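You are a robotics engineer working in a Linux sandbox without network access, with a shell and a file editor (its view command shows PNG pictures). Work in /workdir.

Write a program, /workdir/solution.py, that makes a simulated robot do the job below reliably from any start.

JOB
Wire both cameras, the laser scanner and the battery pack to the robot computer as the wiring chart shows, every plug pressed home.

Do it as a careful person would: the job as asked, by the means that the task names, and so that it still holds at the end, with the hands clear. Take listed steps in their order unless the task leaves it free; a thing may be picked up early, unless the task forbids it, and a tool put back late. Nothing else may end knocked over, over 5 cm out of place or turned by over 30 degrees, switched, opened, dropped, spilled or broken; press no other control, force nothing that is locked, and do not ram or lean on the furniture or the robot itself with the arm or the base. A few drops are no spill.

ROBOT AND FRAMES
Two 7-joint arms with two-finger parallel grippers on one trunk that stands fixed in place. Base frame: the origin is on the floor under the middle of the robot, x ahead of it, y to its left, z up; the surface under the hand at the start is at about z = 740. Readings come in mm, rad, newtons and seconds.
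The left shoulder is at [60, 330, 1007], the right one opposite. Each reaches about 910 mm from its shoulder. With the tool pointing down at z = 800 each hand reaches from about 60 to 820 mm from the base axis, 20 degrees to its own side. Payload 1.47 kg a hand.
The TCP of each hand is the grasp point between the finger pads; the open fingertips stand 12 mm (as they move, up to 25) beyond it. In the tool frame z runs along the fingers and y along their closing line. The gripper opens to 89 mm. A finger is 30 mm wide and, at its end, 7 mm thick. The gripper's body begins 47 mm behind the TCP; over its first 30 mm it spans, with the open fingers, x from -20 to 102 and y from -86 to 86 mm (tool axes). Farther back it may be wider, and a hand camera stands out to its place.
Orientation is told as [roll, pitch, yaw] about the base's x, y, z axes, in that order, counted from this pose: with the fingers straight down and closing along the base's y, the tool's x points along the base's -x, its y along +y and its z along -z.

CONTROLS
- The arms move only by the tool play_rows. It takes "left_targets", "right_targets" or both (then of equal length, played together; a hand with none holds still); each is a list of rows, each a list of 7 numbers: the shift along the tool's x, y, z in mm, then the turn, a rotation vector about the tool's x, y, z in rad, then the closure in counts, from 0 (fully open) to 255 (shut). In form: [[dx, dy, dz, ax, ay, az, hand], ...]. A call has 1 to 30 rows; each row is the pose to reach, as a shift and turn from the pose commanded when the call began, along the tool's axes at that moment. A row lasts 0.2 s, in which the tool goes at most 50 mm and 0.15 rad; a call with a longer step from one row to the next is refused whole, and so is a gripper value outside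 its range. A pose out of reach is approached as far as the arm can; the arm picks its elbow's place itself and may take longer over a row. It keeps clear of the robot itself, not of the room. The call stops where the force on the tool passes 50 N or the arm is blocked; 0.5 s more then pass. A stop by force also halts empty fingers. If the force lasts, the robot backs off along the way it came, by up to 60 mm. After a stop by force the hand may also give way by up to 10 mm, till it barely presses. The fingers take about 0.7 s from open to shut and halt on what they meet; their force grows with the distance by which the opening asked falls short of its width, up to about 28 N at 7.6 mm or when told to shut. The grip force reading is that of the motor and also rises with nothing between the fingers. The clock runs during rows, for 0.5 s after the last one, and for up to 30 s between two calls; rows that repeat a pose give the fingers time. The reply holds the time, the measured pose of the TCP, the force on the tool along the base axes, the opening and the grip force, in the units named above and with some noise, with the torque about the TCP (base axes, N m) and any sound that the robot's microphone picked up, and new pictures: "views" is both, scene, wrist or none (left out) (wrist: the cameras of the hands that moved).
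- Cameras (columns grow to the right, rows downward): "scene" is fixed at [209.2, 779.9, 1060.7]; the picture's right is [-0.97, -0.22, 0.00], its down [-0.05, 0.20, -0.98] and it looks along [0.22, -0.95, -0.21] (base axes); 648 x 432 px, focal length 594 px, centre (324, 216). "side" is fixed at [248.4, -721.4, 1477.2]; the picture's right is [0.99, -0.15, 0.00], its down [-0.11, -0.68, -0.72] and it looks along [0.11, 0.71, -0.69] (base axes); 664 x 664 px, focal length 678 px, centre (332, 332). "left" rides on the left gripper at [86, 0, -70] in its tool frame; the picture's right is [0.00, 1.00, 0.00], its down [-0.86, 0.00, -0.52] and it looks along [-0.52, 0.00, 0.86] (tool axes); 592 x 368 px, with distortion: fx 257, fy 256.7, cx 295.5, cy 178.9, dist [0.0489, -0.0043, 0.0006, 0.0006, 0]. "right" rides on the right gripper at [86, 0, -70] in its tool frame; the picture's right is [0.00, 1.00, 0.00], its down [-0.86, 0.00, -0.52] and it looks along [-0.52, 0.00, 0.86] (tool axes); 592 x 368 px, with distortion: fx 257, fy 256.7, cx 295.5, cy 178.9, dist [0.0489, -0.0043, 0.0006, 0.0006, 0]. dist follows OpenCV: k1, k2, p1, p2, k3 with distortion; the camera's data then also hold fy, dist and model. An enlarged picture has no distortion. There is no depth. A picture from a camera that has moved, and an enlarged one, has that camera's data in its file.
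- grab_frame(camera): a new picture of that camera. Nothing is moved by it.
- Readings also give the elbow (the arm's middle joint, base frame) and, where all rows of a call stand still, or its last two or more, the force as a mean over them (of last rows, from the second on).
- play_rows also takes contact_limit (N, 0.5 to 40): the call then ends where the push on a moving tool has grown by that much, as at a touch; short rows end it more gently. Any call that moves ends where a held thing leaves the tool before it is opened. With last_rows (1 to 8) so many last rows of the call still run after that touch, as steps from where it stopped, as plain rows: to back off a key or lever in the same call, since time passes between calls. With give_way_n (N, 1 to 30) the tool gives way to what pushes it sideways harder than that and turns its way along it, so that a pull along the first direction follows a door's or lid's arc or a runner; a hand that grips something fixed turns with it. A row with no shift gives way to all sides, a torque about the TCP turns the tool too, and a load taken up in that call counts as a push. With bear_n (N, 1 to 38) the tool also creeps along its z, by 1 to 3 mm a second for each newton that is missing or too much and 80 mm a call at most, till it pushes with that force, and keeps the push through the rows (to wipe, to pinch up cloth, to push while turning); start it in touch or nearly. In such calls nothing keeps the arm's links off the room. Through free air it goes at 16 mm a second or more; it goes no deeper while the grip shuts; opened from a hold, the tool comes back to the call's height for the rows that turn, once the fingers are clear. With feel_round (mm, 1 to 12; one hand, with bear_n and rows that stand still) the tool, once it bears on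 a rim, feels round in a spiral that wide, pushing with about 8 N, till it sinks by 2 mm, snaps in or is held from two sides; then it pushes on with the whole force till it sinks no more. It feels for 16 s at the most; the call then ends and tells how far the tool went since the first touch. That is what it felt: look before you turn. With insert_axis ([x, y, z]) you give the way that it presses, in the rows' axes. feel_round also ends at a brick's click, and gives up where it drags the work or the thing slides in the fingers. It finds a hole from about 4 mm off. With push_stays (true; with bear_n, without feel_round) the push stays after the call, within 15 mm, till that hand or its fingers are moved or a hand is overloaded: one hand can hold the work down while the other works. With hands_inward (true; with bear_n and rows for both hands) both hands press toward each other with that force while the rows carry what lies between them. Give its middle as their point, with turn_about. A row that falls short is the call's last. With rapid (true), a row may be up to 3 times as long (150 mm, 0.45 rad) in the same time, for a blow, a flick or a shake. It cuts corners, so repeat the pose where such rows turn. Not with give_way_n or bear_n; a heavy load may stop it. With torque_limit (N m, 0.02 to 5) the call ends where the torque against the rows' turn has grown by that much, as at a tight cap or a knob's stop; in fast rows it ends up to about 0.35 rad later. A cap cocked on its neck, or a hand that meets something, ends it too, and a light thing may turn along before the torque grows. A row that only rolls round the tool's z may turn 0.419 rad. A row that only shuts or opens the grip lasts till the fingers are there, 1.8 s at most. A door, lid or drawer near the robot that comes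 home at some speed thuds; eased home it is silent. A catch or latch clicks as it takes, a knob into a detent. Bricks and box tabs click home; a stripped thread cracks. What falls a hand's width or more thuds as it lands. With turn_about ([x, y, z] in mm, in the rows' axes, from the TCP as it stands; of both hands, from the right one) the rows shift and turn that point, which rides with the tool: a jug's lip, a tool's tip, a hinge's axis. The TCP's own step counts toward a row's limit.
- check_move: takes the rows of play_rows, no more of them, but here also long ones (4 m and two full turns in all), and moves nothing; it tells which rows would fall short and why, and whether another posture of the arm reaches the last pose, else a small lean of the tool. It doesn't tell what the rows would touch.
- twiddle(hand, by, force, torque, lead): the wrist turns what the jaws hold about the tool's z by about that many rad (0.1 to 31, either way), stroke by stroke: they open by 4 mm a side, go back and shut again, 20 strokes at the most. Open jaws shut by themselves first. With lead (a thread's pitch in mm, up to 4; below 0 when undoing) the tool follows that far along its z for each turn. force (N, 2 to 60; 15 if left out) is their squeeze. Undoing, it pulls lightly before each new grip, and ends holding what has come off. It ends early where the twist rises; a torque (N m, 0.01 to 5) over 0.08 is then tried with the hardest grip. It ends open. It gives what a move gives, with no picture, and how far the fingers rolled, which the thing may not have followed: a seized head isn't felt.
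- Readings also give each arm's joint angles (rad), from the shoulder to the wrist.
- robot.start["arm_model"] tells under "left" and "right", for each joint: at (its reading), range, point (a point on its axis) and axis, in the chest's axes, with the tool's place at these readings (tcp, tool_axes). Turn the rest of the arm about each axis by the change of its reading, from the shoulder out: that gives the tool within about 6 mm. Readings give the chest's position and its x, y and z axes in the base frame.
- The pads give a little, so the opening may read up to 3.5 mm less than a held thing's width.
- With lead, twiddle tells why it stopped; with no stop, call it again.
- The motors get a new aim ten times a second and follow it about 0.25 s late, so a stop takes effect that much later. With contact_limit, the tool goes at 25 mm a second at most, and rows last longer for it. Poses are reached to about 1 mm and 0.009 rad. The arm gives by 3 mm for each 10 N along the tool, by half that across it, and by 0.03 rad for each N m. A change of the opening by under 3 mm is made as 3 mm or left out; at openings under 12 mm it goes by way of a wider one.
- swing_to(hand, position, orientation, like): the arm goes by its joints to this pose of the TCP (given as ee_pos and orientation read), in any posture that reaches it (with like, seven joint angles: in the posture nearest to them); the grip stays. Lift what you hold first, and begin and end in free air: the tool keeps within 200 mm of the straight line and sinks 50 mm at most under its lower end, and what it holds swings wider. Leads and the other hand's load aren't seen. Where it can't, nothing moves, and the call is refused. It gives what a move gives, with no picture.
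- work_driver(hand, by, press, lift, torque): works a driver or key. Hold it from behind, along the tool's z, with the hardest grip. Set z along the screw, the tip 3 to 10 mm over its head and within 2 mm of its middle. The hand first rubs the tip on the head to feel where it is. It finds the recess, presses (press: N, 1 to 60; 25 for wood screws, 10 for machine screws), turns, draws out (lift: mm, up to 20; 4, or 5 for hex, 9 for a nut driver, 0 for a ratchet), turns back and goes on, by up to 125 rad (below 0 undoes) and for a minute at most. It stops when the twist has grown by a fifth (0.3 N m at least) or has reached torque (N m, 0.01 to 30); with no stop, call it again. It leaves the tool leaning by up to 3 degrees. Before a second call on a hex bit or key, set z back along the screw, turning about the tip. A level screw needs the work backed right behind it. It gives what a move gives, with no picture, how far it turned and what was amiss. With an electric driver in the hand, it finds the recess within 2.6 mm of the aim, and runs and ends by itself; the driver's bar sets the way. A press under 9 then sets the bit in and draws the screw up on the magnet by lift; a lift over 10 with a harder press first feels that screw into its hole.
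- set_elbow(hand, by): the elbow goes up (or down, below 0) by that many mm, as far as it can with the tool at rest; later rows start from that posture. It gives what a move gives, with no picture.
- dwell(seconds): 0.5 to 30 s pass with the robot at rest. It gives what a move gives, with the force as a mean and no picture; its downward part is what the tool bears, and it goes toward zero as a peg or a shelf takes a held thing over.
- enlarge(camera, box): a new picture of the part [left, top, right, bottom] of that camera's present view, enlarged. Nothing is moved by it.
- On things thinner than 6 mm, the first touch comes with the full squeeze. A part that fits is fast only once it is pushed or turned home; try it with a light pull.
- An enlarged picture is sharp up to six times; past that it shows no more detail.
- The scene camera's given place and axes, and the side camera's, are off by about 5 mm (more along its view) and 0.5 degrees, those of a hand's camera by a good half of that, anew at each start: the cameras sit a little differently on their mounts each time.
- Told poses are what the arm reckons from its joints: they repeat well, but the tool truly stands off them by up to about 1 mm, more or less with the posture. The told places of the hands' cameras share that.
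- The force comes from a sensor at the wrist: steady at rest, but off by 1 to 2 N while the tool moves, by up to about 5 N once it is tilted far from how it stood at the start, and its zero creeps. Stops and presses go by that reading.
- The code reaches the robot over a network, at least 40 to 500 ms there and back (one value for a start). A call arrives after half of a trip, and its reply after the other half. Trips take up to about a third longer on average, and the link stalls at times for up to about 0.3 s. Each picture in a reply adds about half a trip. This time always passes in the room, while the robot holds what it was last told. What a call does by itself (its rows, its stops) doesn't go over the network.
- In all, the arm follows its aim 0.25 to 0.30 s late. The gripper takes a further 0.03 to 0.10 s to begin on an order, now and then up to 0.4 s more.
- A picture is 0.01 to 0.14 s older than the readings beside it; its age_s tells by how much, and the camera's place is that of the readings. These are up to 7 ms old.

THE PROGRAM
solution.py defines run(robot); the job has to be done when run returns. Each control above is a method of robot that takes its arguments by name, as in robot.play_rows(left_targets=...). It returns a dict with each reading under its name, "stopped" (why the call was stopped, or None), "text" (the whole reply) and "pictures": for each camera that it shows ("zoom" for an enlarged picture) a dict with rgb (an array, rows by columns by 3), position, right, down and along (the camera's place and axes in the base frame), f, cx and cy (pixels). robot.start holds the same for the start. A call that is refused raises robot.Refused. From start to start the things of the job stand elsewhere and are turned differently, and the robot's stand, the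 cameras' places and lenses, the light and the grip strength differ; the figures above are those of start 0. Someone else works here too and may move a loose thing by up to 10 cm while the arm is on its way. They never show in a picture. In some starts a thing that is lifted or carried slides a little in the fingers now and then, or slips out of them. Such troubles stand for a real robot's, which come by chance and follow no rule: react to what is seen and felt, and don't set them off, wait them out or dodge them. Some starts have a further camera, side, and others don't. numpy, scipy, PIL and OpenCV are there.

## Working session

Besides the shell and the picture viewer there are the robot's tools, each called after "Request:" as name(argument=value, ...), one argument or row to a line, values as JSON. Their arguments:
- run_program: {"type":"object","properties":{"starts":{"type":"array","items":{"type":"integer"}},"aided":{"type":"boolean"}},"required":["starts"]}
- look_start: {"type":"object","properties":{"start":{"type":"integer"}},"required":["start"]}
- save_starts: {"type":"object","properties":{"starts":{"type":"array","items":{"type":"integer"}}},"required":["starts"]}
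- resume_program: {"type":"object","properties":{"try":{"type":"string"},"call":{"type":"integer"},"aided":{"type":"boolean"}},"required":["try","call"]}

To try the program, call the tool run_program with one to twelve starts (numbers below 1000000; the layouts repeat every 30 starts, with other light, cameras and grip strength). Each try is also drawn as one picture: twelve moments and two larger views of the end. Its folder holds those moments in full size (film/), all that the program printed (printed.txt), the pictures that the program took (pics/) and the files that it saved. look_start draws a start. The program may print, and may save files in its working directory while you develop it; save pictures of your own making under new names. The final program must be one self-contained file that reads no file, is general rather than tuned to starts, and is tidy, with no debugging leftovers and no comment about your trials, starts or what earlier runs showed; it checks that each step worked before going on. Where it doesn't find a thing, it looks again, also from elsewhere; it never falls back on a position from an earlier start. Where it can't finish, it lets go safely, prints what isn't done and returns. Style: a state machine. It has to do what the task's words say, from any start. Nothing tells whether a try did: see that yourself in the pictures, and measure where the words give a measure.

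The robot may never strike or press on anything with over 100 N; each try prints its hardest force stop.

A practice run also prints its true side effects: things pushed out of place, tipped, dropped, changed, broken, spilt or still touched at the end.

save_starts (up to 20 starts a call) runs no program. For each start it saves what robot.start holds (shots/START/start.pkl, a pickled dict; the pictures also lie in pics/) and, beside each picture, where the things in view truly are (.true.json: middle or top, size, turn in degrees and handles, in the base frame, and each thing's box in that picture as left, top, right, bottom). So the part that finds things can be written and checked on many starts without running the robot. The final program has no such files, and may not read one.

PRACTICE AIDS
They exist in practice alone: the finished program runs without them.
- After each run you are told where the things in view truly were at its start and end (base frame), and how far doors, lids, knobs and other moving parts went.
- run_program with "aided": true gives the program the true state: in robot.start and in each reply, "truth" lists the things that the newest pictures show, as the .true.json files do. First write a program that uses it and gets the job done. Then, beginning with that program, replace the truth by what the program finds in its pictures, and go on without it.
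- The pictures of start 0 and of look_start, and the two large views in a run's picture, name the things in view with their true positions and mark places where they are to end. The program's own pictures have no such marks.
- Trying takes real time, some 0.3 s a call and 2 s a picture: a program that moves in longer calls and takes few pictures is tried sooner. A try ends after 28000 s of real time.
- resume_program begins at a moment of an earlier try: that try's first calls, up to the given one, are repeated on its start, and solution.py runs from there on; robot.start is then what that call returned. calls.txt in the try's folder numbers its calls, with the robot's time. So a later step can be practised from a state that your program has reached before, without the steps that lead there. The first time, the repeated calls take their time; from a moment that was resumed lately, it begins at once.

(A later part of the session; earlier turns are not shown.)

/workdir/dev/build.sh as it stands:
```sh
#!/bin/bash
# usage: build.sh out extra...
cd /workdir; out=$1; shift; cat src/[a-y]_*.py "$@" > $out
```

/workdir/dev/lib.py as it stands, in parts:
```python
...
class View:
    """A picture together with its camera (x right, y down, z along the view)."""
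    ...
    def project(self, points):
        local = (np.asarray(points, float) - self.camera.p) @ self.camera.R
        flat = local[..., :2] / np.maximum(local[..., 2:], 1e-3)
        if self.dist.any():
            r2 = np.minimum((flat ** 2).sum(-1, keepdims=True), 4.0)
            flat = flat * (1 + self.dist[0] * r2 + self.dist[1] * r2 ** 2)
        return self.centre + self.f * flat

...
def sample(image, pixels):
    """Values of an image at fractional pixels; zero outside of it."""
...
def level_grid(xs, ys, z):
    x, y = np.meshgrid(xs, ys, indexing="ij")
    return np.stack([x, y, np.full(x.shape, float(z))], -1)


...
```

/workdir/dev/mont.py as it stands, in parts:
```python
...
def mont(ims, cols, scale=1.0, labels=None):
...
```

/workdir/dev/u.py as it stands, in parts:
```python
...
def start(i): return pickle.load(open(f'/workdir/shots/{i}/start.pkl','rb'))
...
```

```bash
cd /workdir; cat src/c_arm.py src/d_hand.py; cat dev/guard.py dev/u.py dev/mont.py; cat dev/e4.py
```

```text
# ---------------------------------------------------------------- arms

def cross_matrix(a):
    return np.array([[0, -a[2], a[1]], [a[2], 0, -a[0]], [-a[1], a[0], 0]])


class Arm:
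    """Kinematics of one arm, for many postures (rows of q) at once."""

    def __init__(self, start, hand):
        model = start["arm_model"][hand]
        chest = Pose(start["chest position"], np.array(start["chest axes"]).T)
        self.side = SIDE[hand]
        self.zero = np.array(model["at"])
        self.low, self.high = np.array(model["range"]).T
        self.points = chest.apply(model["point"])
        self.axes = unit(np.array(model["axis"]) @ chest.R.T)
        self.tool = chest * Pose(model["tcp"], np.array(model["tool_axes"]).T)
        self.cross = [cross_matrix(a) for a in self.axes]
        rng = np.random.default_rng(0)
        self.seeds = rng.uniform([-0.4, 0.1, -0.9, 1.4, -2.0, -1.1, -2.9],
                                 [1.6, 0.9, 0.9, 2.6, 2.0, 1.7, 2.9], (40, 7))

    def forward(self, q):
        """Tool places, tool orientations, joint points and joint axes."""
        R, shift = np.tile(np.eye(3), (len(q), 1, 1)), np.zeros((len(q), 3))
        points, axes = [], []
        for i, K in enumerate(self.cross):
            points.append(R @ self.points[i] + shift)
            axes.append(R @ self.axes[i])
            angle = (q[:, i] - self.zero[i])[:, None, None]
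            R = R @ (np.eye(3) + np.sin(angle) * K + (1 - np.cos(angle)) * (K @ K))
            shift = points[-1] - R @ self.points[i]
        return R @ self.tool.p + shift, R @ self.tool.R, np.stack(points, 1), np.stack(axes, 1)

    @staticmethod
    def jacobian(p, points, axes):
        return np.concatenate([np.cross(axes, p[:, None] - points) / 300, axes], 2).transpose(0, 2, 1)

    def solve(self, p, R, seeds, rounds=24):
        """Postures near the seeds that reach the poses, and which of them do."""
        q = np.array(seeds, float)
        for k in range(rounds + 1):
            at, now, points, axes = self.forward(q)
            error = np.concatenate([(p - at) / 300, turn_vector(R @ now.transpose(0, 2, 1))], 1)
            if k == rounds:
                return q, np.linalg.norm(error, axis=1) < 0.004
            J = self.jacobian(at, points, axes)
            spare = np.clip(self.low + 0.3 - q, 0, None) - np.clip(q - self.high + 0.3, 0, None)
            spare *= 0.7 * (k < rounds - 4)
            rest = error - np.einsum("nij,nj->ni", J, spare)
            gain = np.linalg.solve(J @ J.transpose(0, 2, 1) + 1e-3 * np.eye(6), rest[..., None])
            step = spare + (J.transpose(0, 2, 1) @ gain)[..., 0]
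            step *= np.minimum(1, 0.5 / (np.abs(step).max(1, keepdims=True) + 1e-9))
            q = np.clip(q + step, self.low, self.high)

    def balls(self, q):
        """Balls that cover the arm: centres (posture, ball, 3) and radii."""
        p, R, points, _ = self.forward(q)
        shoulder, elbow, wrist, flange = (points[:, i] for i in (1, 3, 5, 6))
        head = flange - 90 * R[:, :, 2]
        chain = [(shoulder + s * (elbow - shoulder), 75) for s in (0, 0.33, 0.66, 1)]
        chain += [(elbow + s * (wrist - elbow), 70) for s in (0.25, 0.5, 0.75, 1)]
        chain += [(head, 55), (flange, 50), (p - 85 * R[:, :, 2], 60), (p - 15 * R[:, :, 2], 45),
                  (p + R @ HAND_CAMERA.p, 28)]
        return np.stack([c for c, _ in chain], 1), np.array([r for _, r in chain], float)

    def strain(self, q, others=None):
        """How awkward each posture is; from about 10 on it is not to be used."""
        p, _, points, axes = self.forward(q)
        centres, radii = self.balls(q)

        def short(value, wanted, span):
            return (np.clip(wanted - value, 0, None) / span) ** 2

        margin = np.minimum(q - self.low, self.high - q)
        cost = short(margin, 0.3, 0.085).sum(1)
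        elbow = points[:, 3]
        cost += short(elbow[:, 2], 1210, 45) + short(self.side * elbow[:, 1], 170, 65)
        cost += short(-q[:, 3], -2.65, 0.09) + short(q[:, 3], 1.0, 0.22) + short(q[:, 5], -0.9, 0.15)
        dexterity = np.linalg.svd(self.jacobian(p, points, axes), compute_uv=False)[:, -1]
        cost += short(dexterity, 0.25, 0.07)
        column = np.linalg.norm(centres[:, 6:, :2] - self.points[0, :2], axis=2) - radii[6:] - 60
        column = np.hypot(np.maximum(column, 0), np.clip(centres[:, 6:, 2] - self.points[0, 2] - 70, 0, None))
        cost += short(column.min(1), 40, 10)
        forearm = np.linalg.norm(centres[:, 5:8] - centres[:, -1:], axis=2).min(1) - 95
        cost += short(forearm, 30, 10)
        if others is not None:
            apart = np.linalg.norm(centres[:, :, None] - others[0], axis=3) - radii[:, None] - others[1]
            cost += short(apart.min((1, 2)), 60, 17)
        return cost

    def postures(self, poses, others=None, near=None):
        """For each pose: the postures that reach it and their strains."""
        seeds = self.seeds if near is None else np.vstack([near, self.seeds])
        n = len(seeds)
        p = np.repeat([pose.p for pose in poses], n, 0)
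        R = np.repeat([pose.R for pose in poses], n, 0)
        q, reached = self.solve(p, R, np.tile(seeds, (len(poses), 1)))
        cost = np.where(reached, self.strain(q, others), 1e6)
        return list(zip(q.reshape(-1, n, 7), cost.reshape(-1, n)))


# ---------------------------------------------------------------- the hand

HAND_CAMERA = Pose([86, 0, -70], np.array([[0, 1, 0], [-0.856, 0, -0.517], [-0.517, 0, 0.856]]).T)
HAND_CAMERA.R = Rotation.from_matrix(HAND_CAMERA.R).as_matrix()


def closure(gap):
    """The gripper's count for an opening."""
    return int(np.clip(round((89.0 - gap) / 0.349), 0, 255))


def looking(place, target, down):
    """The tool's pose that puts its camera at a place, aimed at a target."""
    along = unit(np.asarray(target, float) - place)
    right = unit(np.cross(down, along))
    return Pose(place, np.stack([right, np.cross(along, right), along], 1)) * HAND_CAMERA.inverse()




# ---------------------------------------------------------------- DEV GUARD
import time as _time, pickle as _pickle
class OutOfBudget(BaseException):
    pass
class Guard:
    def __init__(s, robot, calls=400, secs=900):
        s._r=robot; s._n=0; s._calls=calls; s._secs=secs; s._t=_time.time(); s.start=robot.start; s.Refused=robot.Refused; s.spent={}
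    def __getattr__(s,name):
        f=getattr(s._r,name)
        def call(**kw):
            s._n+=1
            if s._n>s._calls or _time.time()-s._t>s._secs: raise OutOfBudget()
            t=_time.time()
            try: return f(**kw)
            finally:
                e=s.spent.setdefault(name,[0,0]); e[0]+=1; e[1]=round(e[1]+_time.time()-t,1)
        return call
def run(robot):
    g=Guard(robot,*BUDGET)
    print('real start',_time.strftime('%H:%M:%S'))
    try: main(g)
    except OutOfBudget: print('OUT OF BUDGET')
    print('real end',_time.strftime('%H:%M:%S'),round(_time.time()-g._t),'cpu',round(_time.process_time()),g.spent)
import sys; sys.path.insert(0,'/workdir/dev')
import json, pickle, glob, cv2, numpy as np
from mont import mont
def load_pic(png):
    d=json.load(open(png.replace('.png','.json')))
    for k in ('position','right','down','along','dist'):
        if k in d: d[k]=np.array(d[k],float)
    d['rgb']=cv2.imread(png)[:,:,::-1].copy()
    return d
def start(i): return pickle.load(open(f'/workdir/shots/{i}/start.pkl','rb'))
def truth(i):
    th={}
    for f in glob.glob(f'/workdir/shots/{i}/pics/*.true.json'):
        for t in json.load(open(f))['things']: th[(t['name'],tuple(t['centre']))]=t
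    return list(th.values())
def save(name,rgb): cv2.imwrite('/workdir/dev/out/'+name,rgb[:,:,::-1] if rgb.ndim==3 else rgb)
import sys, cv2, numpy as np
def mont(ims, cols, scale=1.0, labels=None):
    ims=[cv2.resize(i,None,fx=scale,fy=scale,interpolation=cv2.INTER_AREA if scale<1 else cv2.INTER_CUBIC) if scale!=1 else i.copy() for i in ims]
    h=max(i.shape[0] for i in ims); w=max(i.shape[1] for i in ims)
    rows=(len(ims)+cols-1)//cols
    out=np.zeros((rows*h,cols*w,3),np.uint8)
    for k,i in enumerate(ims):
        if i.ndim==2: i=cv2.cvtColor(i,cv2.COLOR_GRAY2BGR)
        if labels: cv2.putText(i,str(labels[k]),(4,16),0,0.55,(0,255,255),2)
        out[k//cols*h:k//cols*h+i.shape[0],k%cols*w:k%cols*w+i.shape[1]]=i
    return out
if __name__=='__main__':
    out,cols,scale=sys.argv[1],int(sys.argv[2]),float(sys.argv[3])
    fs=sys.argv[4:]
    cv2.imwrite(out,mont([cv2.imread(f) for f in fs],cols,scale,['/'.join(f.split('/')[-3:]).replace('/pics','').replace('.png','') for f in fs]))
BUDGET=(150,600)
def tool(dv,u,al,s=1):
    dv=np.array(dv,float);u=np.array(u,float)
    z=np.cos(al)*dv-np.sin(al)*u; x=s*(np.sin(al)*dv+np.cos(al)*u)
    return np.stack([x,np.cross(z,x),z],1)
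def main(robot):
    np.set_printoptions(precision=2,suppress=True,linewidth=200)
    arms={h:Arm(robot.start,h) for h in HANDS}; last=dict(robot.start); shots={}
    bat=[t for t in robot.start['truth'] if t['name']=='battery'][0]['centre']
    rig=np.array([bat[0]+80,bat[1]+350,0.])
    def upd(r):
        last.update(r)
        if r.get('stopped'): print('STOP',r['stopped'])
        return r
    def pose(h): return Pose(last[h+'_ee_pos'],Rotation.from_euler('xyz',last[h+'_orientation']).as_matrix()@TOOL_DOWN)
    def swing(h,P):
        q0=np.array(last[h+'_joint angles']); q,c=arms[h].postures([P],near=q0)[0]
        i=(c+np.abs(q-q0).max(1)*1.5+np.abs(q-q0).sum(1)*.3).argmin(); t0=last['clock']
        try: upd(robot.swing_to(hand=h,position=P.p.tolist(),orientation=Rotation.from_matrix(P.R@TOOL_DOWN).as_euler('xyz').tolist(),like=q[i].tolist()))
        except robot.Refused as e: print('REFUSED',e)
        print(h,'want',q[i],'c',round(c[i],1),'got',last[h+'_joint angles'],'dq',np.abs(q[i]-q0).max().round(2),'dt',round(last['clock']-t0,1),'err',pose(h).p-P.p)
    def move(h,P,g,v=40):
        d=pose(h).inverse()*P; a=turn_vector(d.R); n=int(min(30,max(1,np.ceil(np.linalg.norm(d.p)/v),np.ceil(np.linalg.norm(a)/.14)))); t0=last['clock']
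        upd(robot.play_rows(**{h+'_targets':[[*(d.p*k/n).tolist(),*(a*k/n).tolist(),g] for k in range(1,n+1)]}))
        print(' move',h,last[h+'_joint angles'],'dt',round(last['clock']-t0,1),'err',pose(h).p-P.p)
    def zoom(h,P,mag,name,cam=None):
        c=pose(h)*HAND_CAMERA; l=c.inverse().apply(P); x=l[:2]/l[2]; r2=x@x; uv=np.array([295.5,178.9])+257*x*(1+.0489*r2-.0043*r2*r2)
        half=np.array([592,368])/mag/2; uv=np.clip(uv,half,np.array([592,368])-half)
        r=upd(robot.enlarge(camera=h,box=[int(round(v)) for v in (*(uv-half),*(uv+half))])); shots[name]=dict(r['pictures']['zoom'],hand=h,tool=pose(h).__dict__,gap=last[h+'_finger_gap'],truth=r.get('truth'))
    def grab(h,name):
        r=upd(robot.grab_frame(camera=h)); shots[name]=dict(r['pictures'][h],hand=h,tool=pose(h).__dict__,gap=last[h+'_finger_gap'],truth=r.get('truth'))
    g=closure(30)
    upd(robot.play_rows(left_targets=[[0,0,0,0,0,0,g]],right_targets=[[0,0,0,0,0,0,g]]))
    for h in HANDS:
        swing(h,looking(rig+[-230,SIDE[h]*340,1130],rig+[-60,SIDE[h]*30,745],EX))
    plugs=[t for t in robot.start['truth'] if 'plug' in t['name']]
    for h in HANDS:
        grab(h,'watch_'+h); zoom(h,rig+[-100,SIDE[h]*150,745],2,'near_'+h); zoom(h,rig+[-100,-SIDE[h]*150,745],3,'far_'+h)
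        zoom(h,pose(h).apply([10,0,20]),5,'fing_'+h)
    for k,t in enumerate(plugs[::3]):
        for h in HANDS: zoom(h,t['centre'],6,'plug%d_%s'%(k,h))
    for h in HANDS:
        s=SIDE[h]; R=tool([0,0,-1],[-1,0,0],np.radians(35))
        t=[t for t in plugs if t['name']=='green plug']; t=min(t,key=lambda t:s*t['centre'][1]); y=np.radians(t['yaw'])
        d=-s*np.array([-np.sin(y),np.cos(y),0]); Rp=tool(d,EZ,np.radians(40))
        swing(h,Pose(np.array(t['centre'])+[0,0,65]-d*20,Rp)); grab(h,'pre_'+h); zoom(h,np.array(t['centre']),3.5,'prez_'+h)
        move(h,pose(h).shifted([0,0,70]),g)
        swing(h,Pose(rig+[-20,-s*18,870],R)); zoom(h,rig+[0,-s*18,800],3,'hov_'+h)
        o='right' if h=='left' else 'left'
        zoom(o,pose(h).apply([10,0,-60]),2.5,'other_'+h)
        move(h,pose(h).shifted([0,0,-30]),g); zoom(h,rig+[0,-s*18,800],3,'low_'+h)
        for k,y in enumerate((127,205) if h=='left' else (-128,-205)):
            move(h,Pose(rig+[-20,y,880],R),g); zoom(h,rig+[0,y,795],2.5,'dev%d_%s'%(k,h))
        move(h,pose(h).shifted([-60,0,80]),g)
        swing(h,looking(rig+[-40,s*130,1010],rig+[0,s*130,785],EX)); zoom(h,rig+[0,s*170,785],2,'top_'+h)
        swing(h,looking(rig+[-230,SIDE[h]*340,1130],rig+[-60,SIDE[h]*30,745],EX))
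    _pickle.dump(dict(shots=shots,rig=rig),open('shots.pkl','wb'))
```

```bash
cd /workdir; ./dev/build.sh dev/lib.py; cat > dev/v1.py <<'E'
from u import *
S={i:pickle.load(open(f'/workdir/runs/007_start{i}/shots.pkl','rb')) for i in (1,4,6,15)}
print(list(S[1]['shots'].keys()))
for i in S: print(i,S[i]['rig'])
def m(name,keys,cols,scale=1,st=(1,4,6,15)):
    ims=[S[i]['shots'][k]['rgb'][:,:,::-1] for i in st for k in keys]
    cv2.imwrite('/workdir/dev/out/'+name,mont(ims,cols,scale,[f'{i} {k}' for i in st for k in keys]))
if __name__=='__main__':
    m('a.png',['watch_left','near_left','far_left'],3,st=(1,4,15))
    m('b.png',['hov_left','low_left','hov_right'],3,st=(1,4,6,15))
E
cd dev; python v1.py
```

```text
['watch_left', 'near_left', 'far_left', 'fing_left', 'watch_right', 'near_right', 'far_right', 'fing_right', 'plug0_left', 'plug0_right', 'plug1_left', 'plug1_right', 'plug2_left', 'plug2_right', 'pre_left', 'prez_left', 'hov_left', 'other_left', 'low_left', 'dev0_left', 'dev1_left', 'top_left', 'pre_right', 'prez_right', 'hov_right', 'other_right', 'low_right', 'dev0_right', 'dev1_right', 'top_right']
1 [475. 120.   0.]
4 [625.  70.   0.]
6 [525.  70.   0.]
15 [525. -80.   0.]
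```

View /workdir/dev/out/a.png

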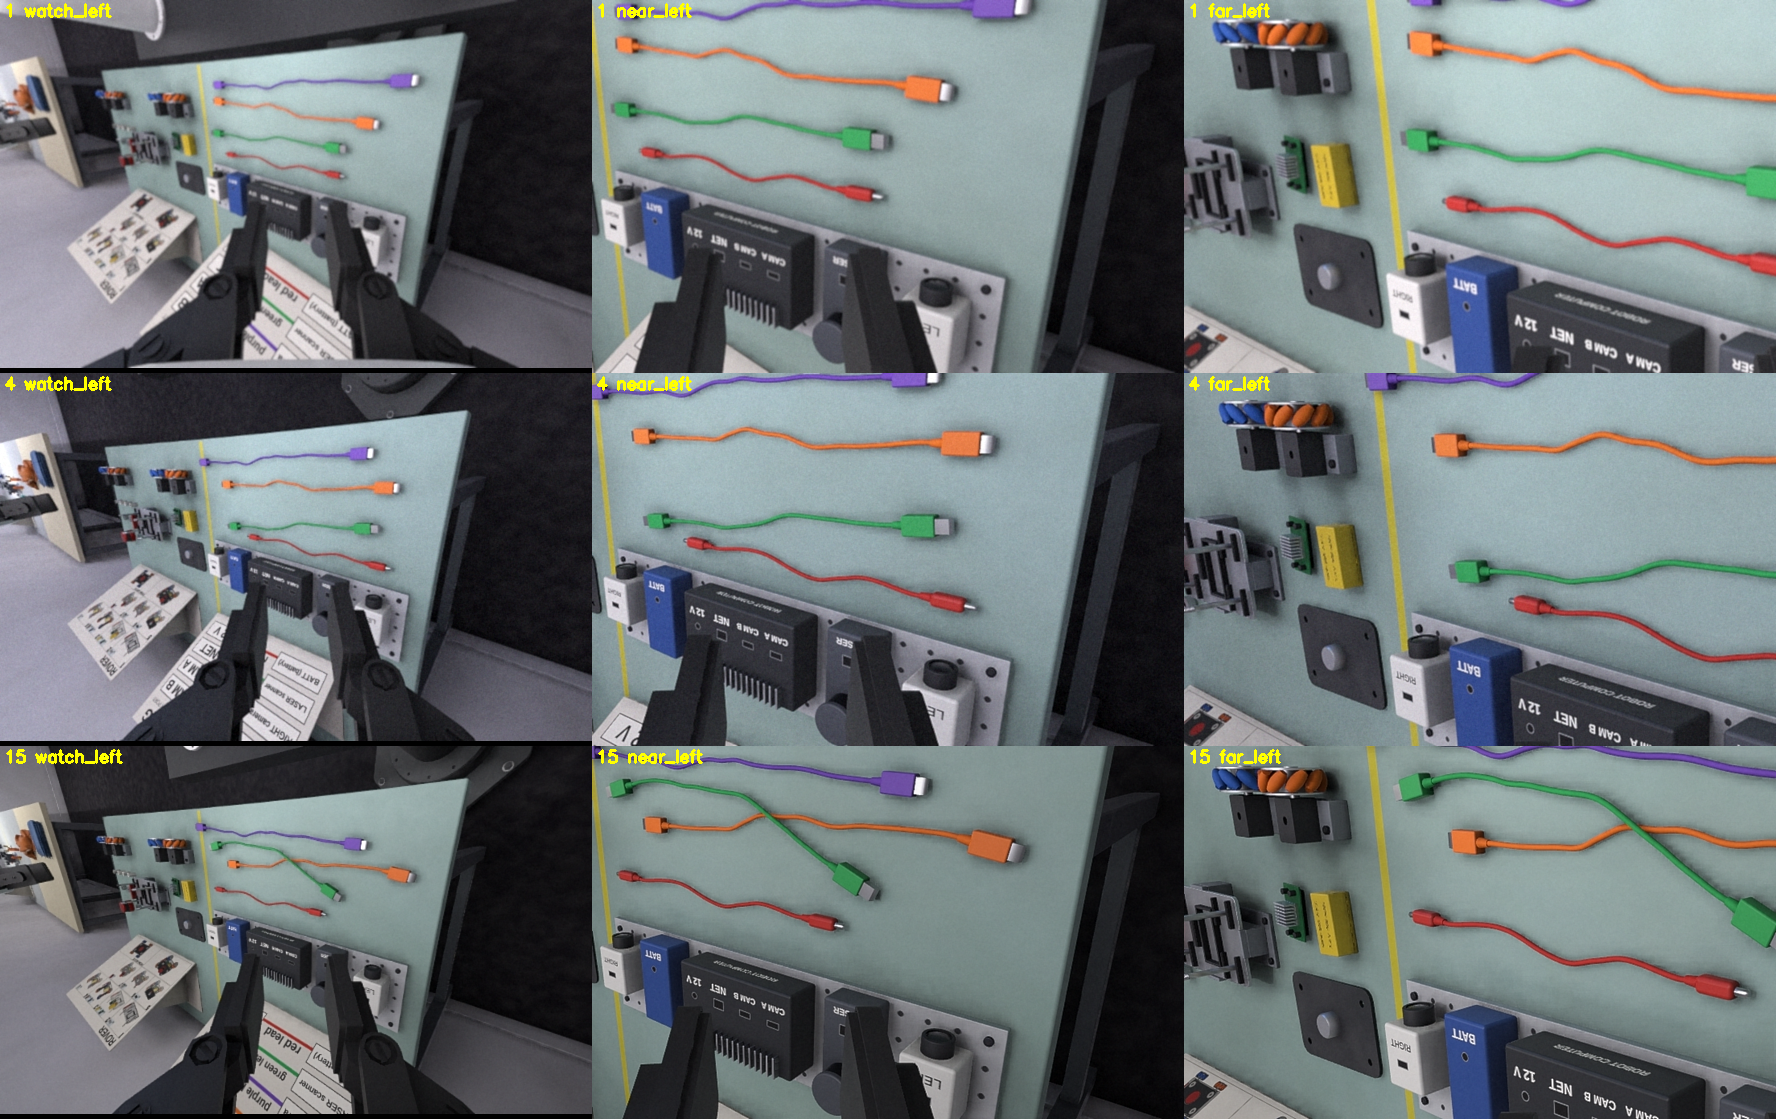

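View /workdir/dev/out/b.png

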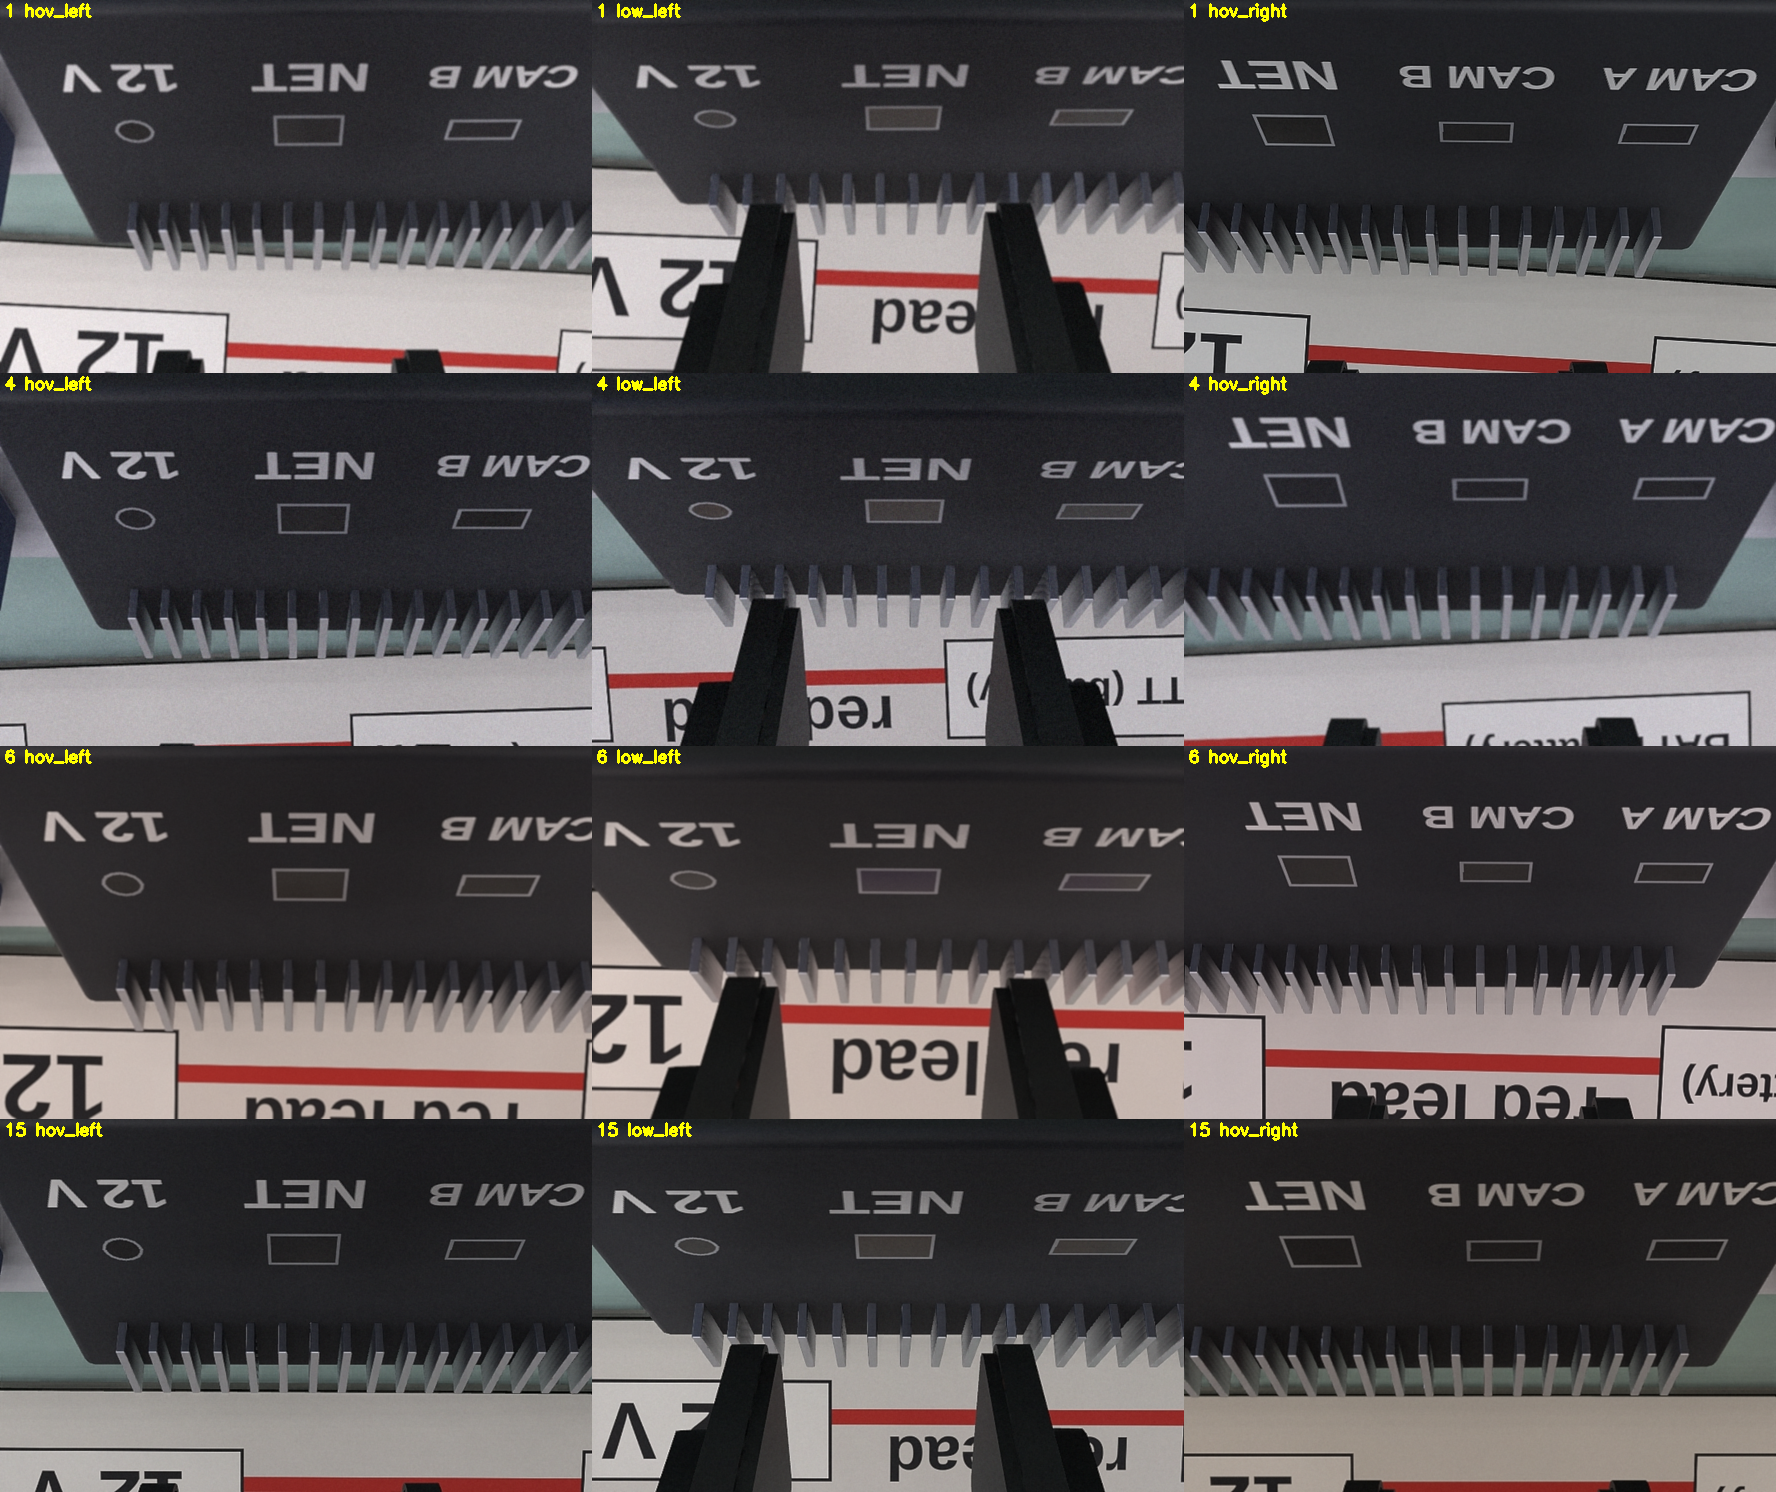

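```bash
cd /workdir/dev; python -c "
from v1 import *
m('a.png',['dev0_left','dev1_left','dev0_right','dev1_right','top_left','top_right'],3,st=(6,15),scale=0.9)
m('b.png',['fing_left','plug0_left','plug0_right','plug1_right','pre_left','prez_left'],3,st=(4,15),scale=0.9)
" >/dev/null
```

```text
(no output)
```

View /workdir/dev/out/a.png

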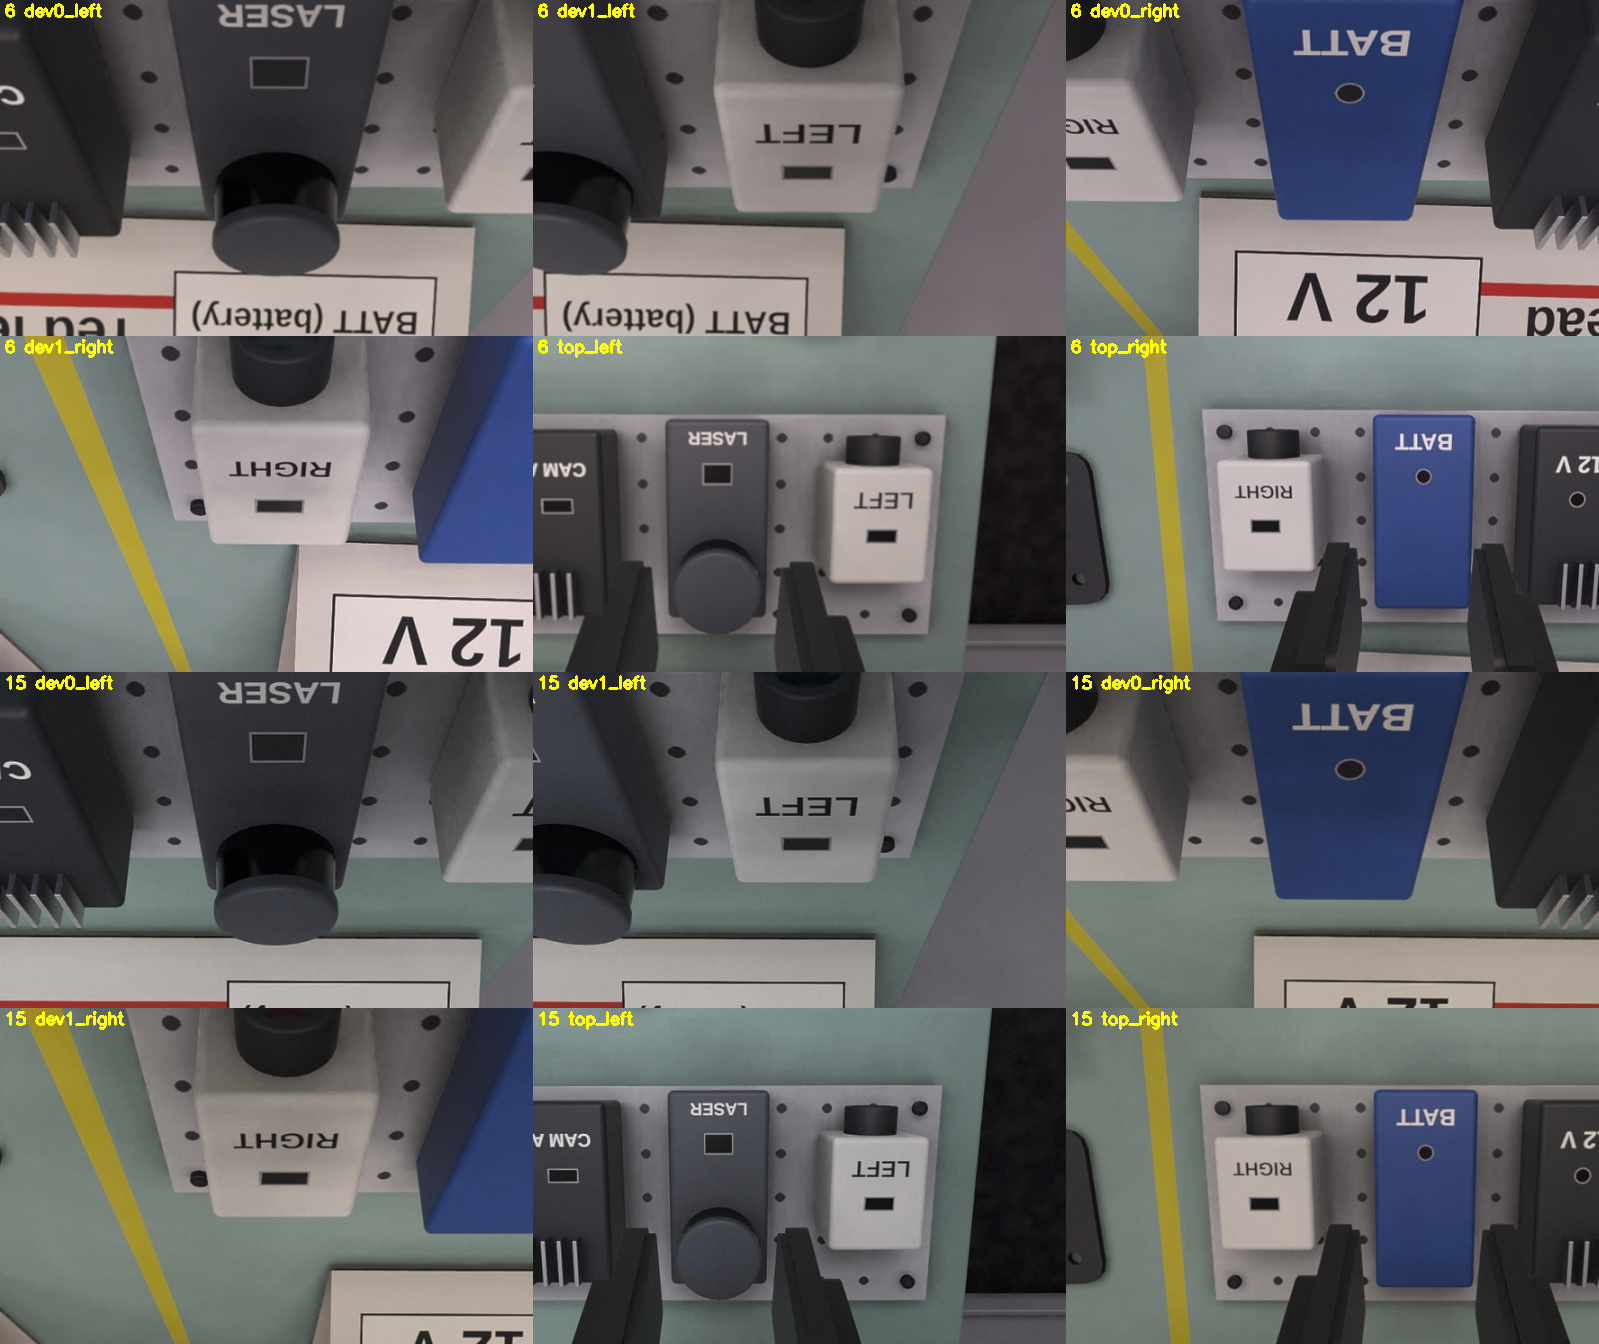

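View /workdir/dev/out/b.png

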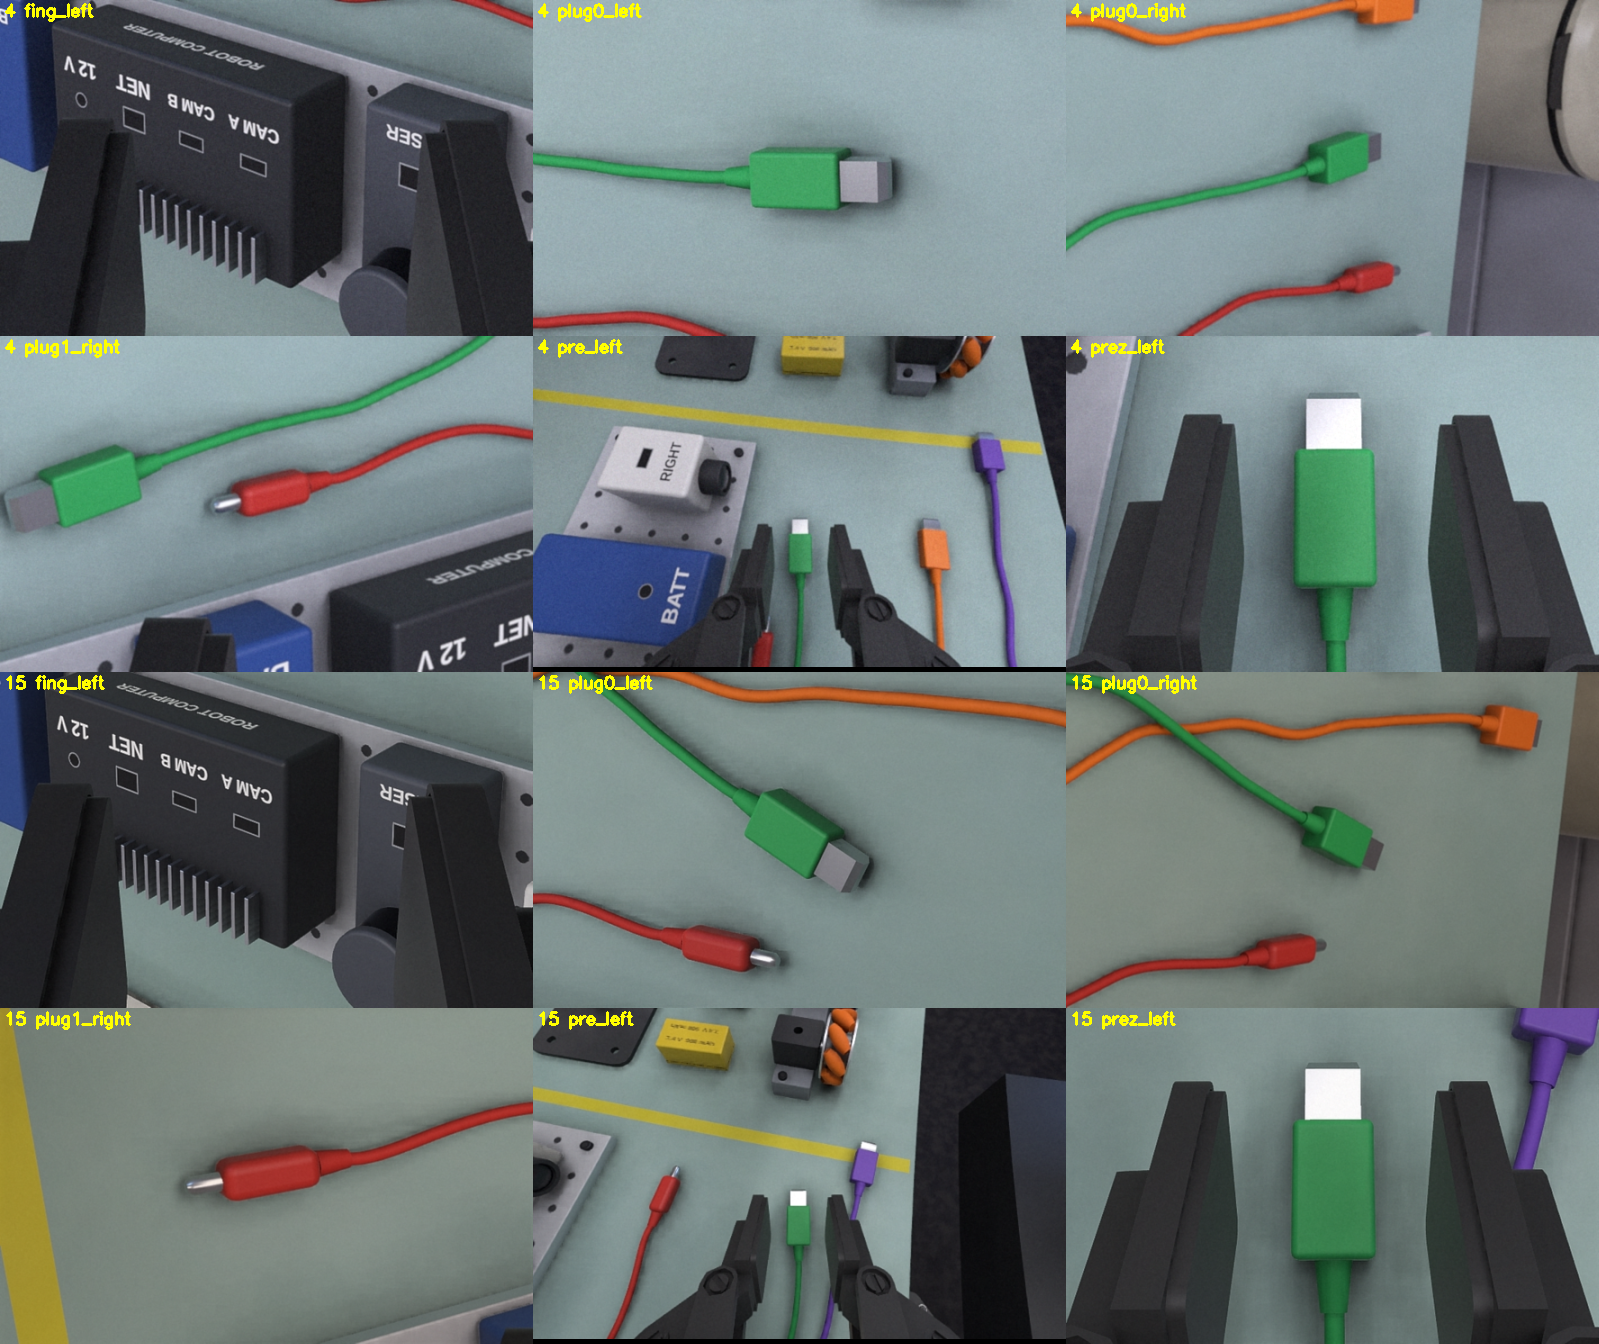

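```bash
cd /workdir/dev; cat > s1.py <<'E'
from v1 import *
exec(open('lib.py').read())
SOCK={'LEFT':([15,205,790],'usb',1.0),'LASER':([-14,127,780],'net',.25),'CAM A':([0,54,790],'usb',.05),'CAM B':([0,18,790],'usb',.05),
'NET':([0,-18,790],'net',.05),'12 V':([0,-54,790],'dc',.05),'BATT':([-10,-128,785],'dc',.35),'RIGHT':([15,-205,790],'usb',1.0)}
ims=[];lab=[]
for i in (6,15):
  for k,names in (('top_left',['LEFT','LASER','CAM A']),('top_right',['RIGHT','BATT','12 V']),('hov_left',['CAM B','NET']),('dev0_left',['LASER']),('dev1_left',['LEFT']),('dev0_right',['BATT']),('far_left',['BATT'])):
    v=View(S[i]['shots'][k])
    for n in names:
        c=S[i]['rig']+SOCK[n][0]; g=np.arange(-14,14,.125)
        ims.append(sample(v.rgb,v.project(level_grid(c[0]-g,c[1]-g,c[2])))[:,:,::-1]); lab.append(f'{i} {k} {n}')
cv2.imwrite('out/a.png',mont(ims,6,1,lab))
st=start(0)
for k,v in st['arm_model']['left'].items(): print(k,np.round(v,3).tolist())
E
python s1.py | tail -7
```

```text
4 [625.  70.   0.]
6 [525.  70.   0.]
15 [525. -80.   0.]
at [1.055, -0.365, -0.369, 1.976, -0.13, 1.51, -2.425]
range [[-3.054, 3.054], [-2.025, 2.059], [-3.054, 3.054], [-0.052, 3.159], [-3.054, 3.054], [-1.658, 3.107], [-3.054, 3.054]]
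point [[60.0, 330.0, 0.0], [60.0, 330.0, 0.0], [8.4, 421.1, 273.7], [47.4, 390.6, 291.2], [315.3, 170.5, 346.8], [315.3, 170.5, 346.8], [372.6, 120.6, 249.7]]
axis [[0.0, 0.0, -1.0], [0.87, 0.493, 0.0], [0.176, -0.311, -0.934], [0.645, 0.753, -0.129], [-0.753, 0.656, 0.062], [0.657, 0.754, 0.0], [0.0, -0.0, 1.0]]Traceback (most recent call last):
  File "/workdir/dev/s1.py", line 14, in <module>
    for k,v in st['arm_model']['left'].items(): print(k,np.round(v,3).tolist())
                                                        ~~~~~~~~^^^^^
    return _wrapfunc(a, 'round', decimals=decimals, out=out)
    return _wrapit(obj, method, *args, **kwds)
    result = getattr(arr, method)(*args, **kwds)
numpy._core._exceptions._UFuncOutputCastingError: Cannot cast ufunc 'multiply' output from dtype('float64') to dtype('bool') with casting rule 'same_kind'
```

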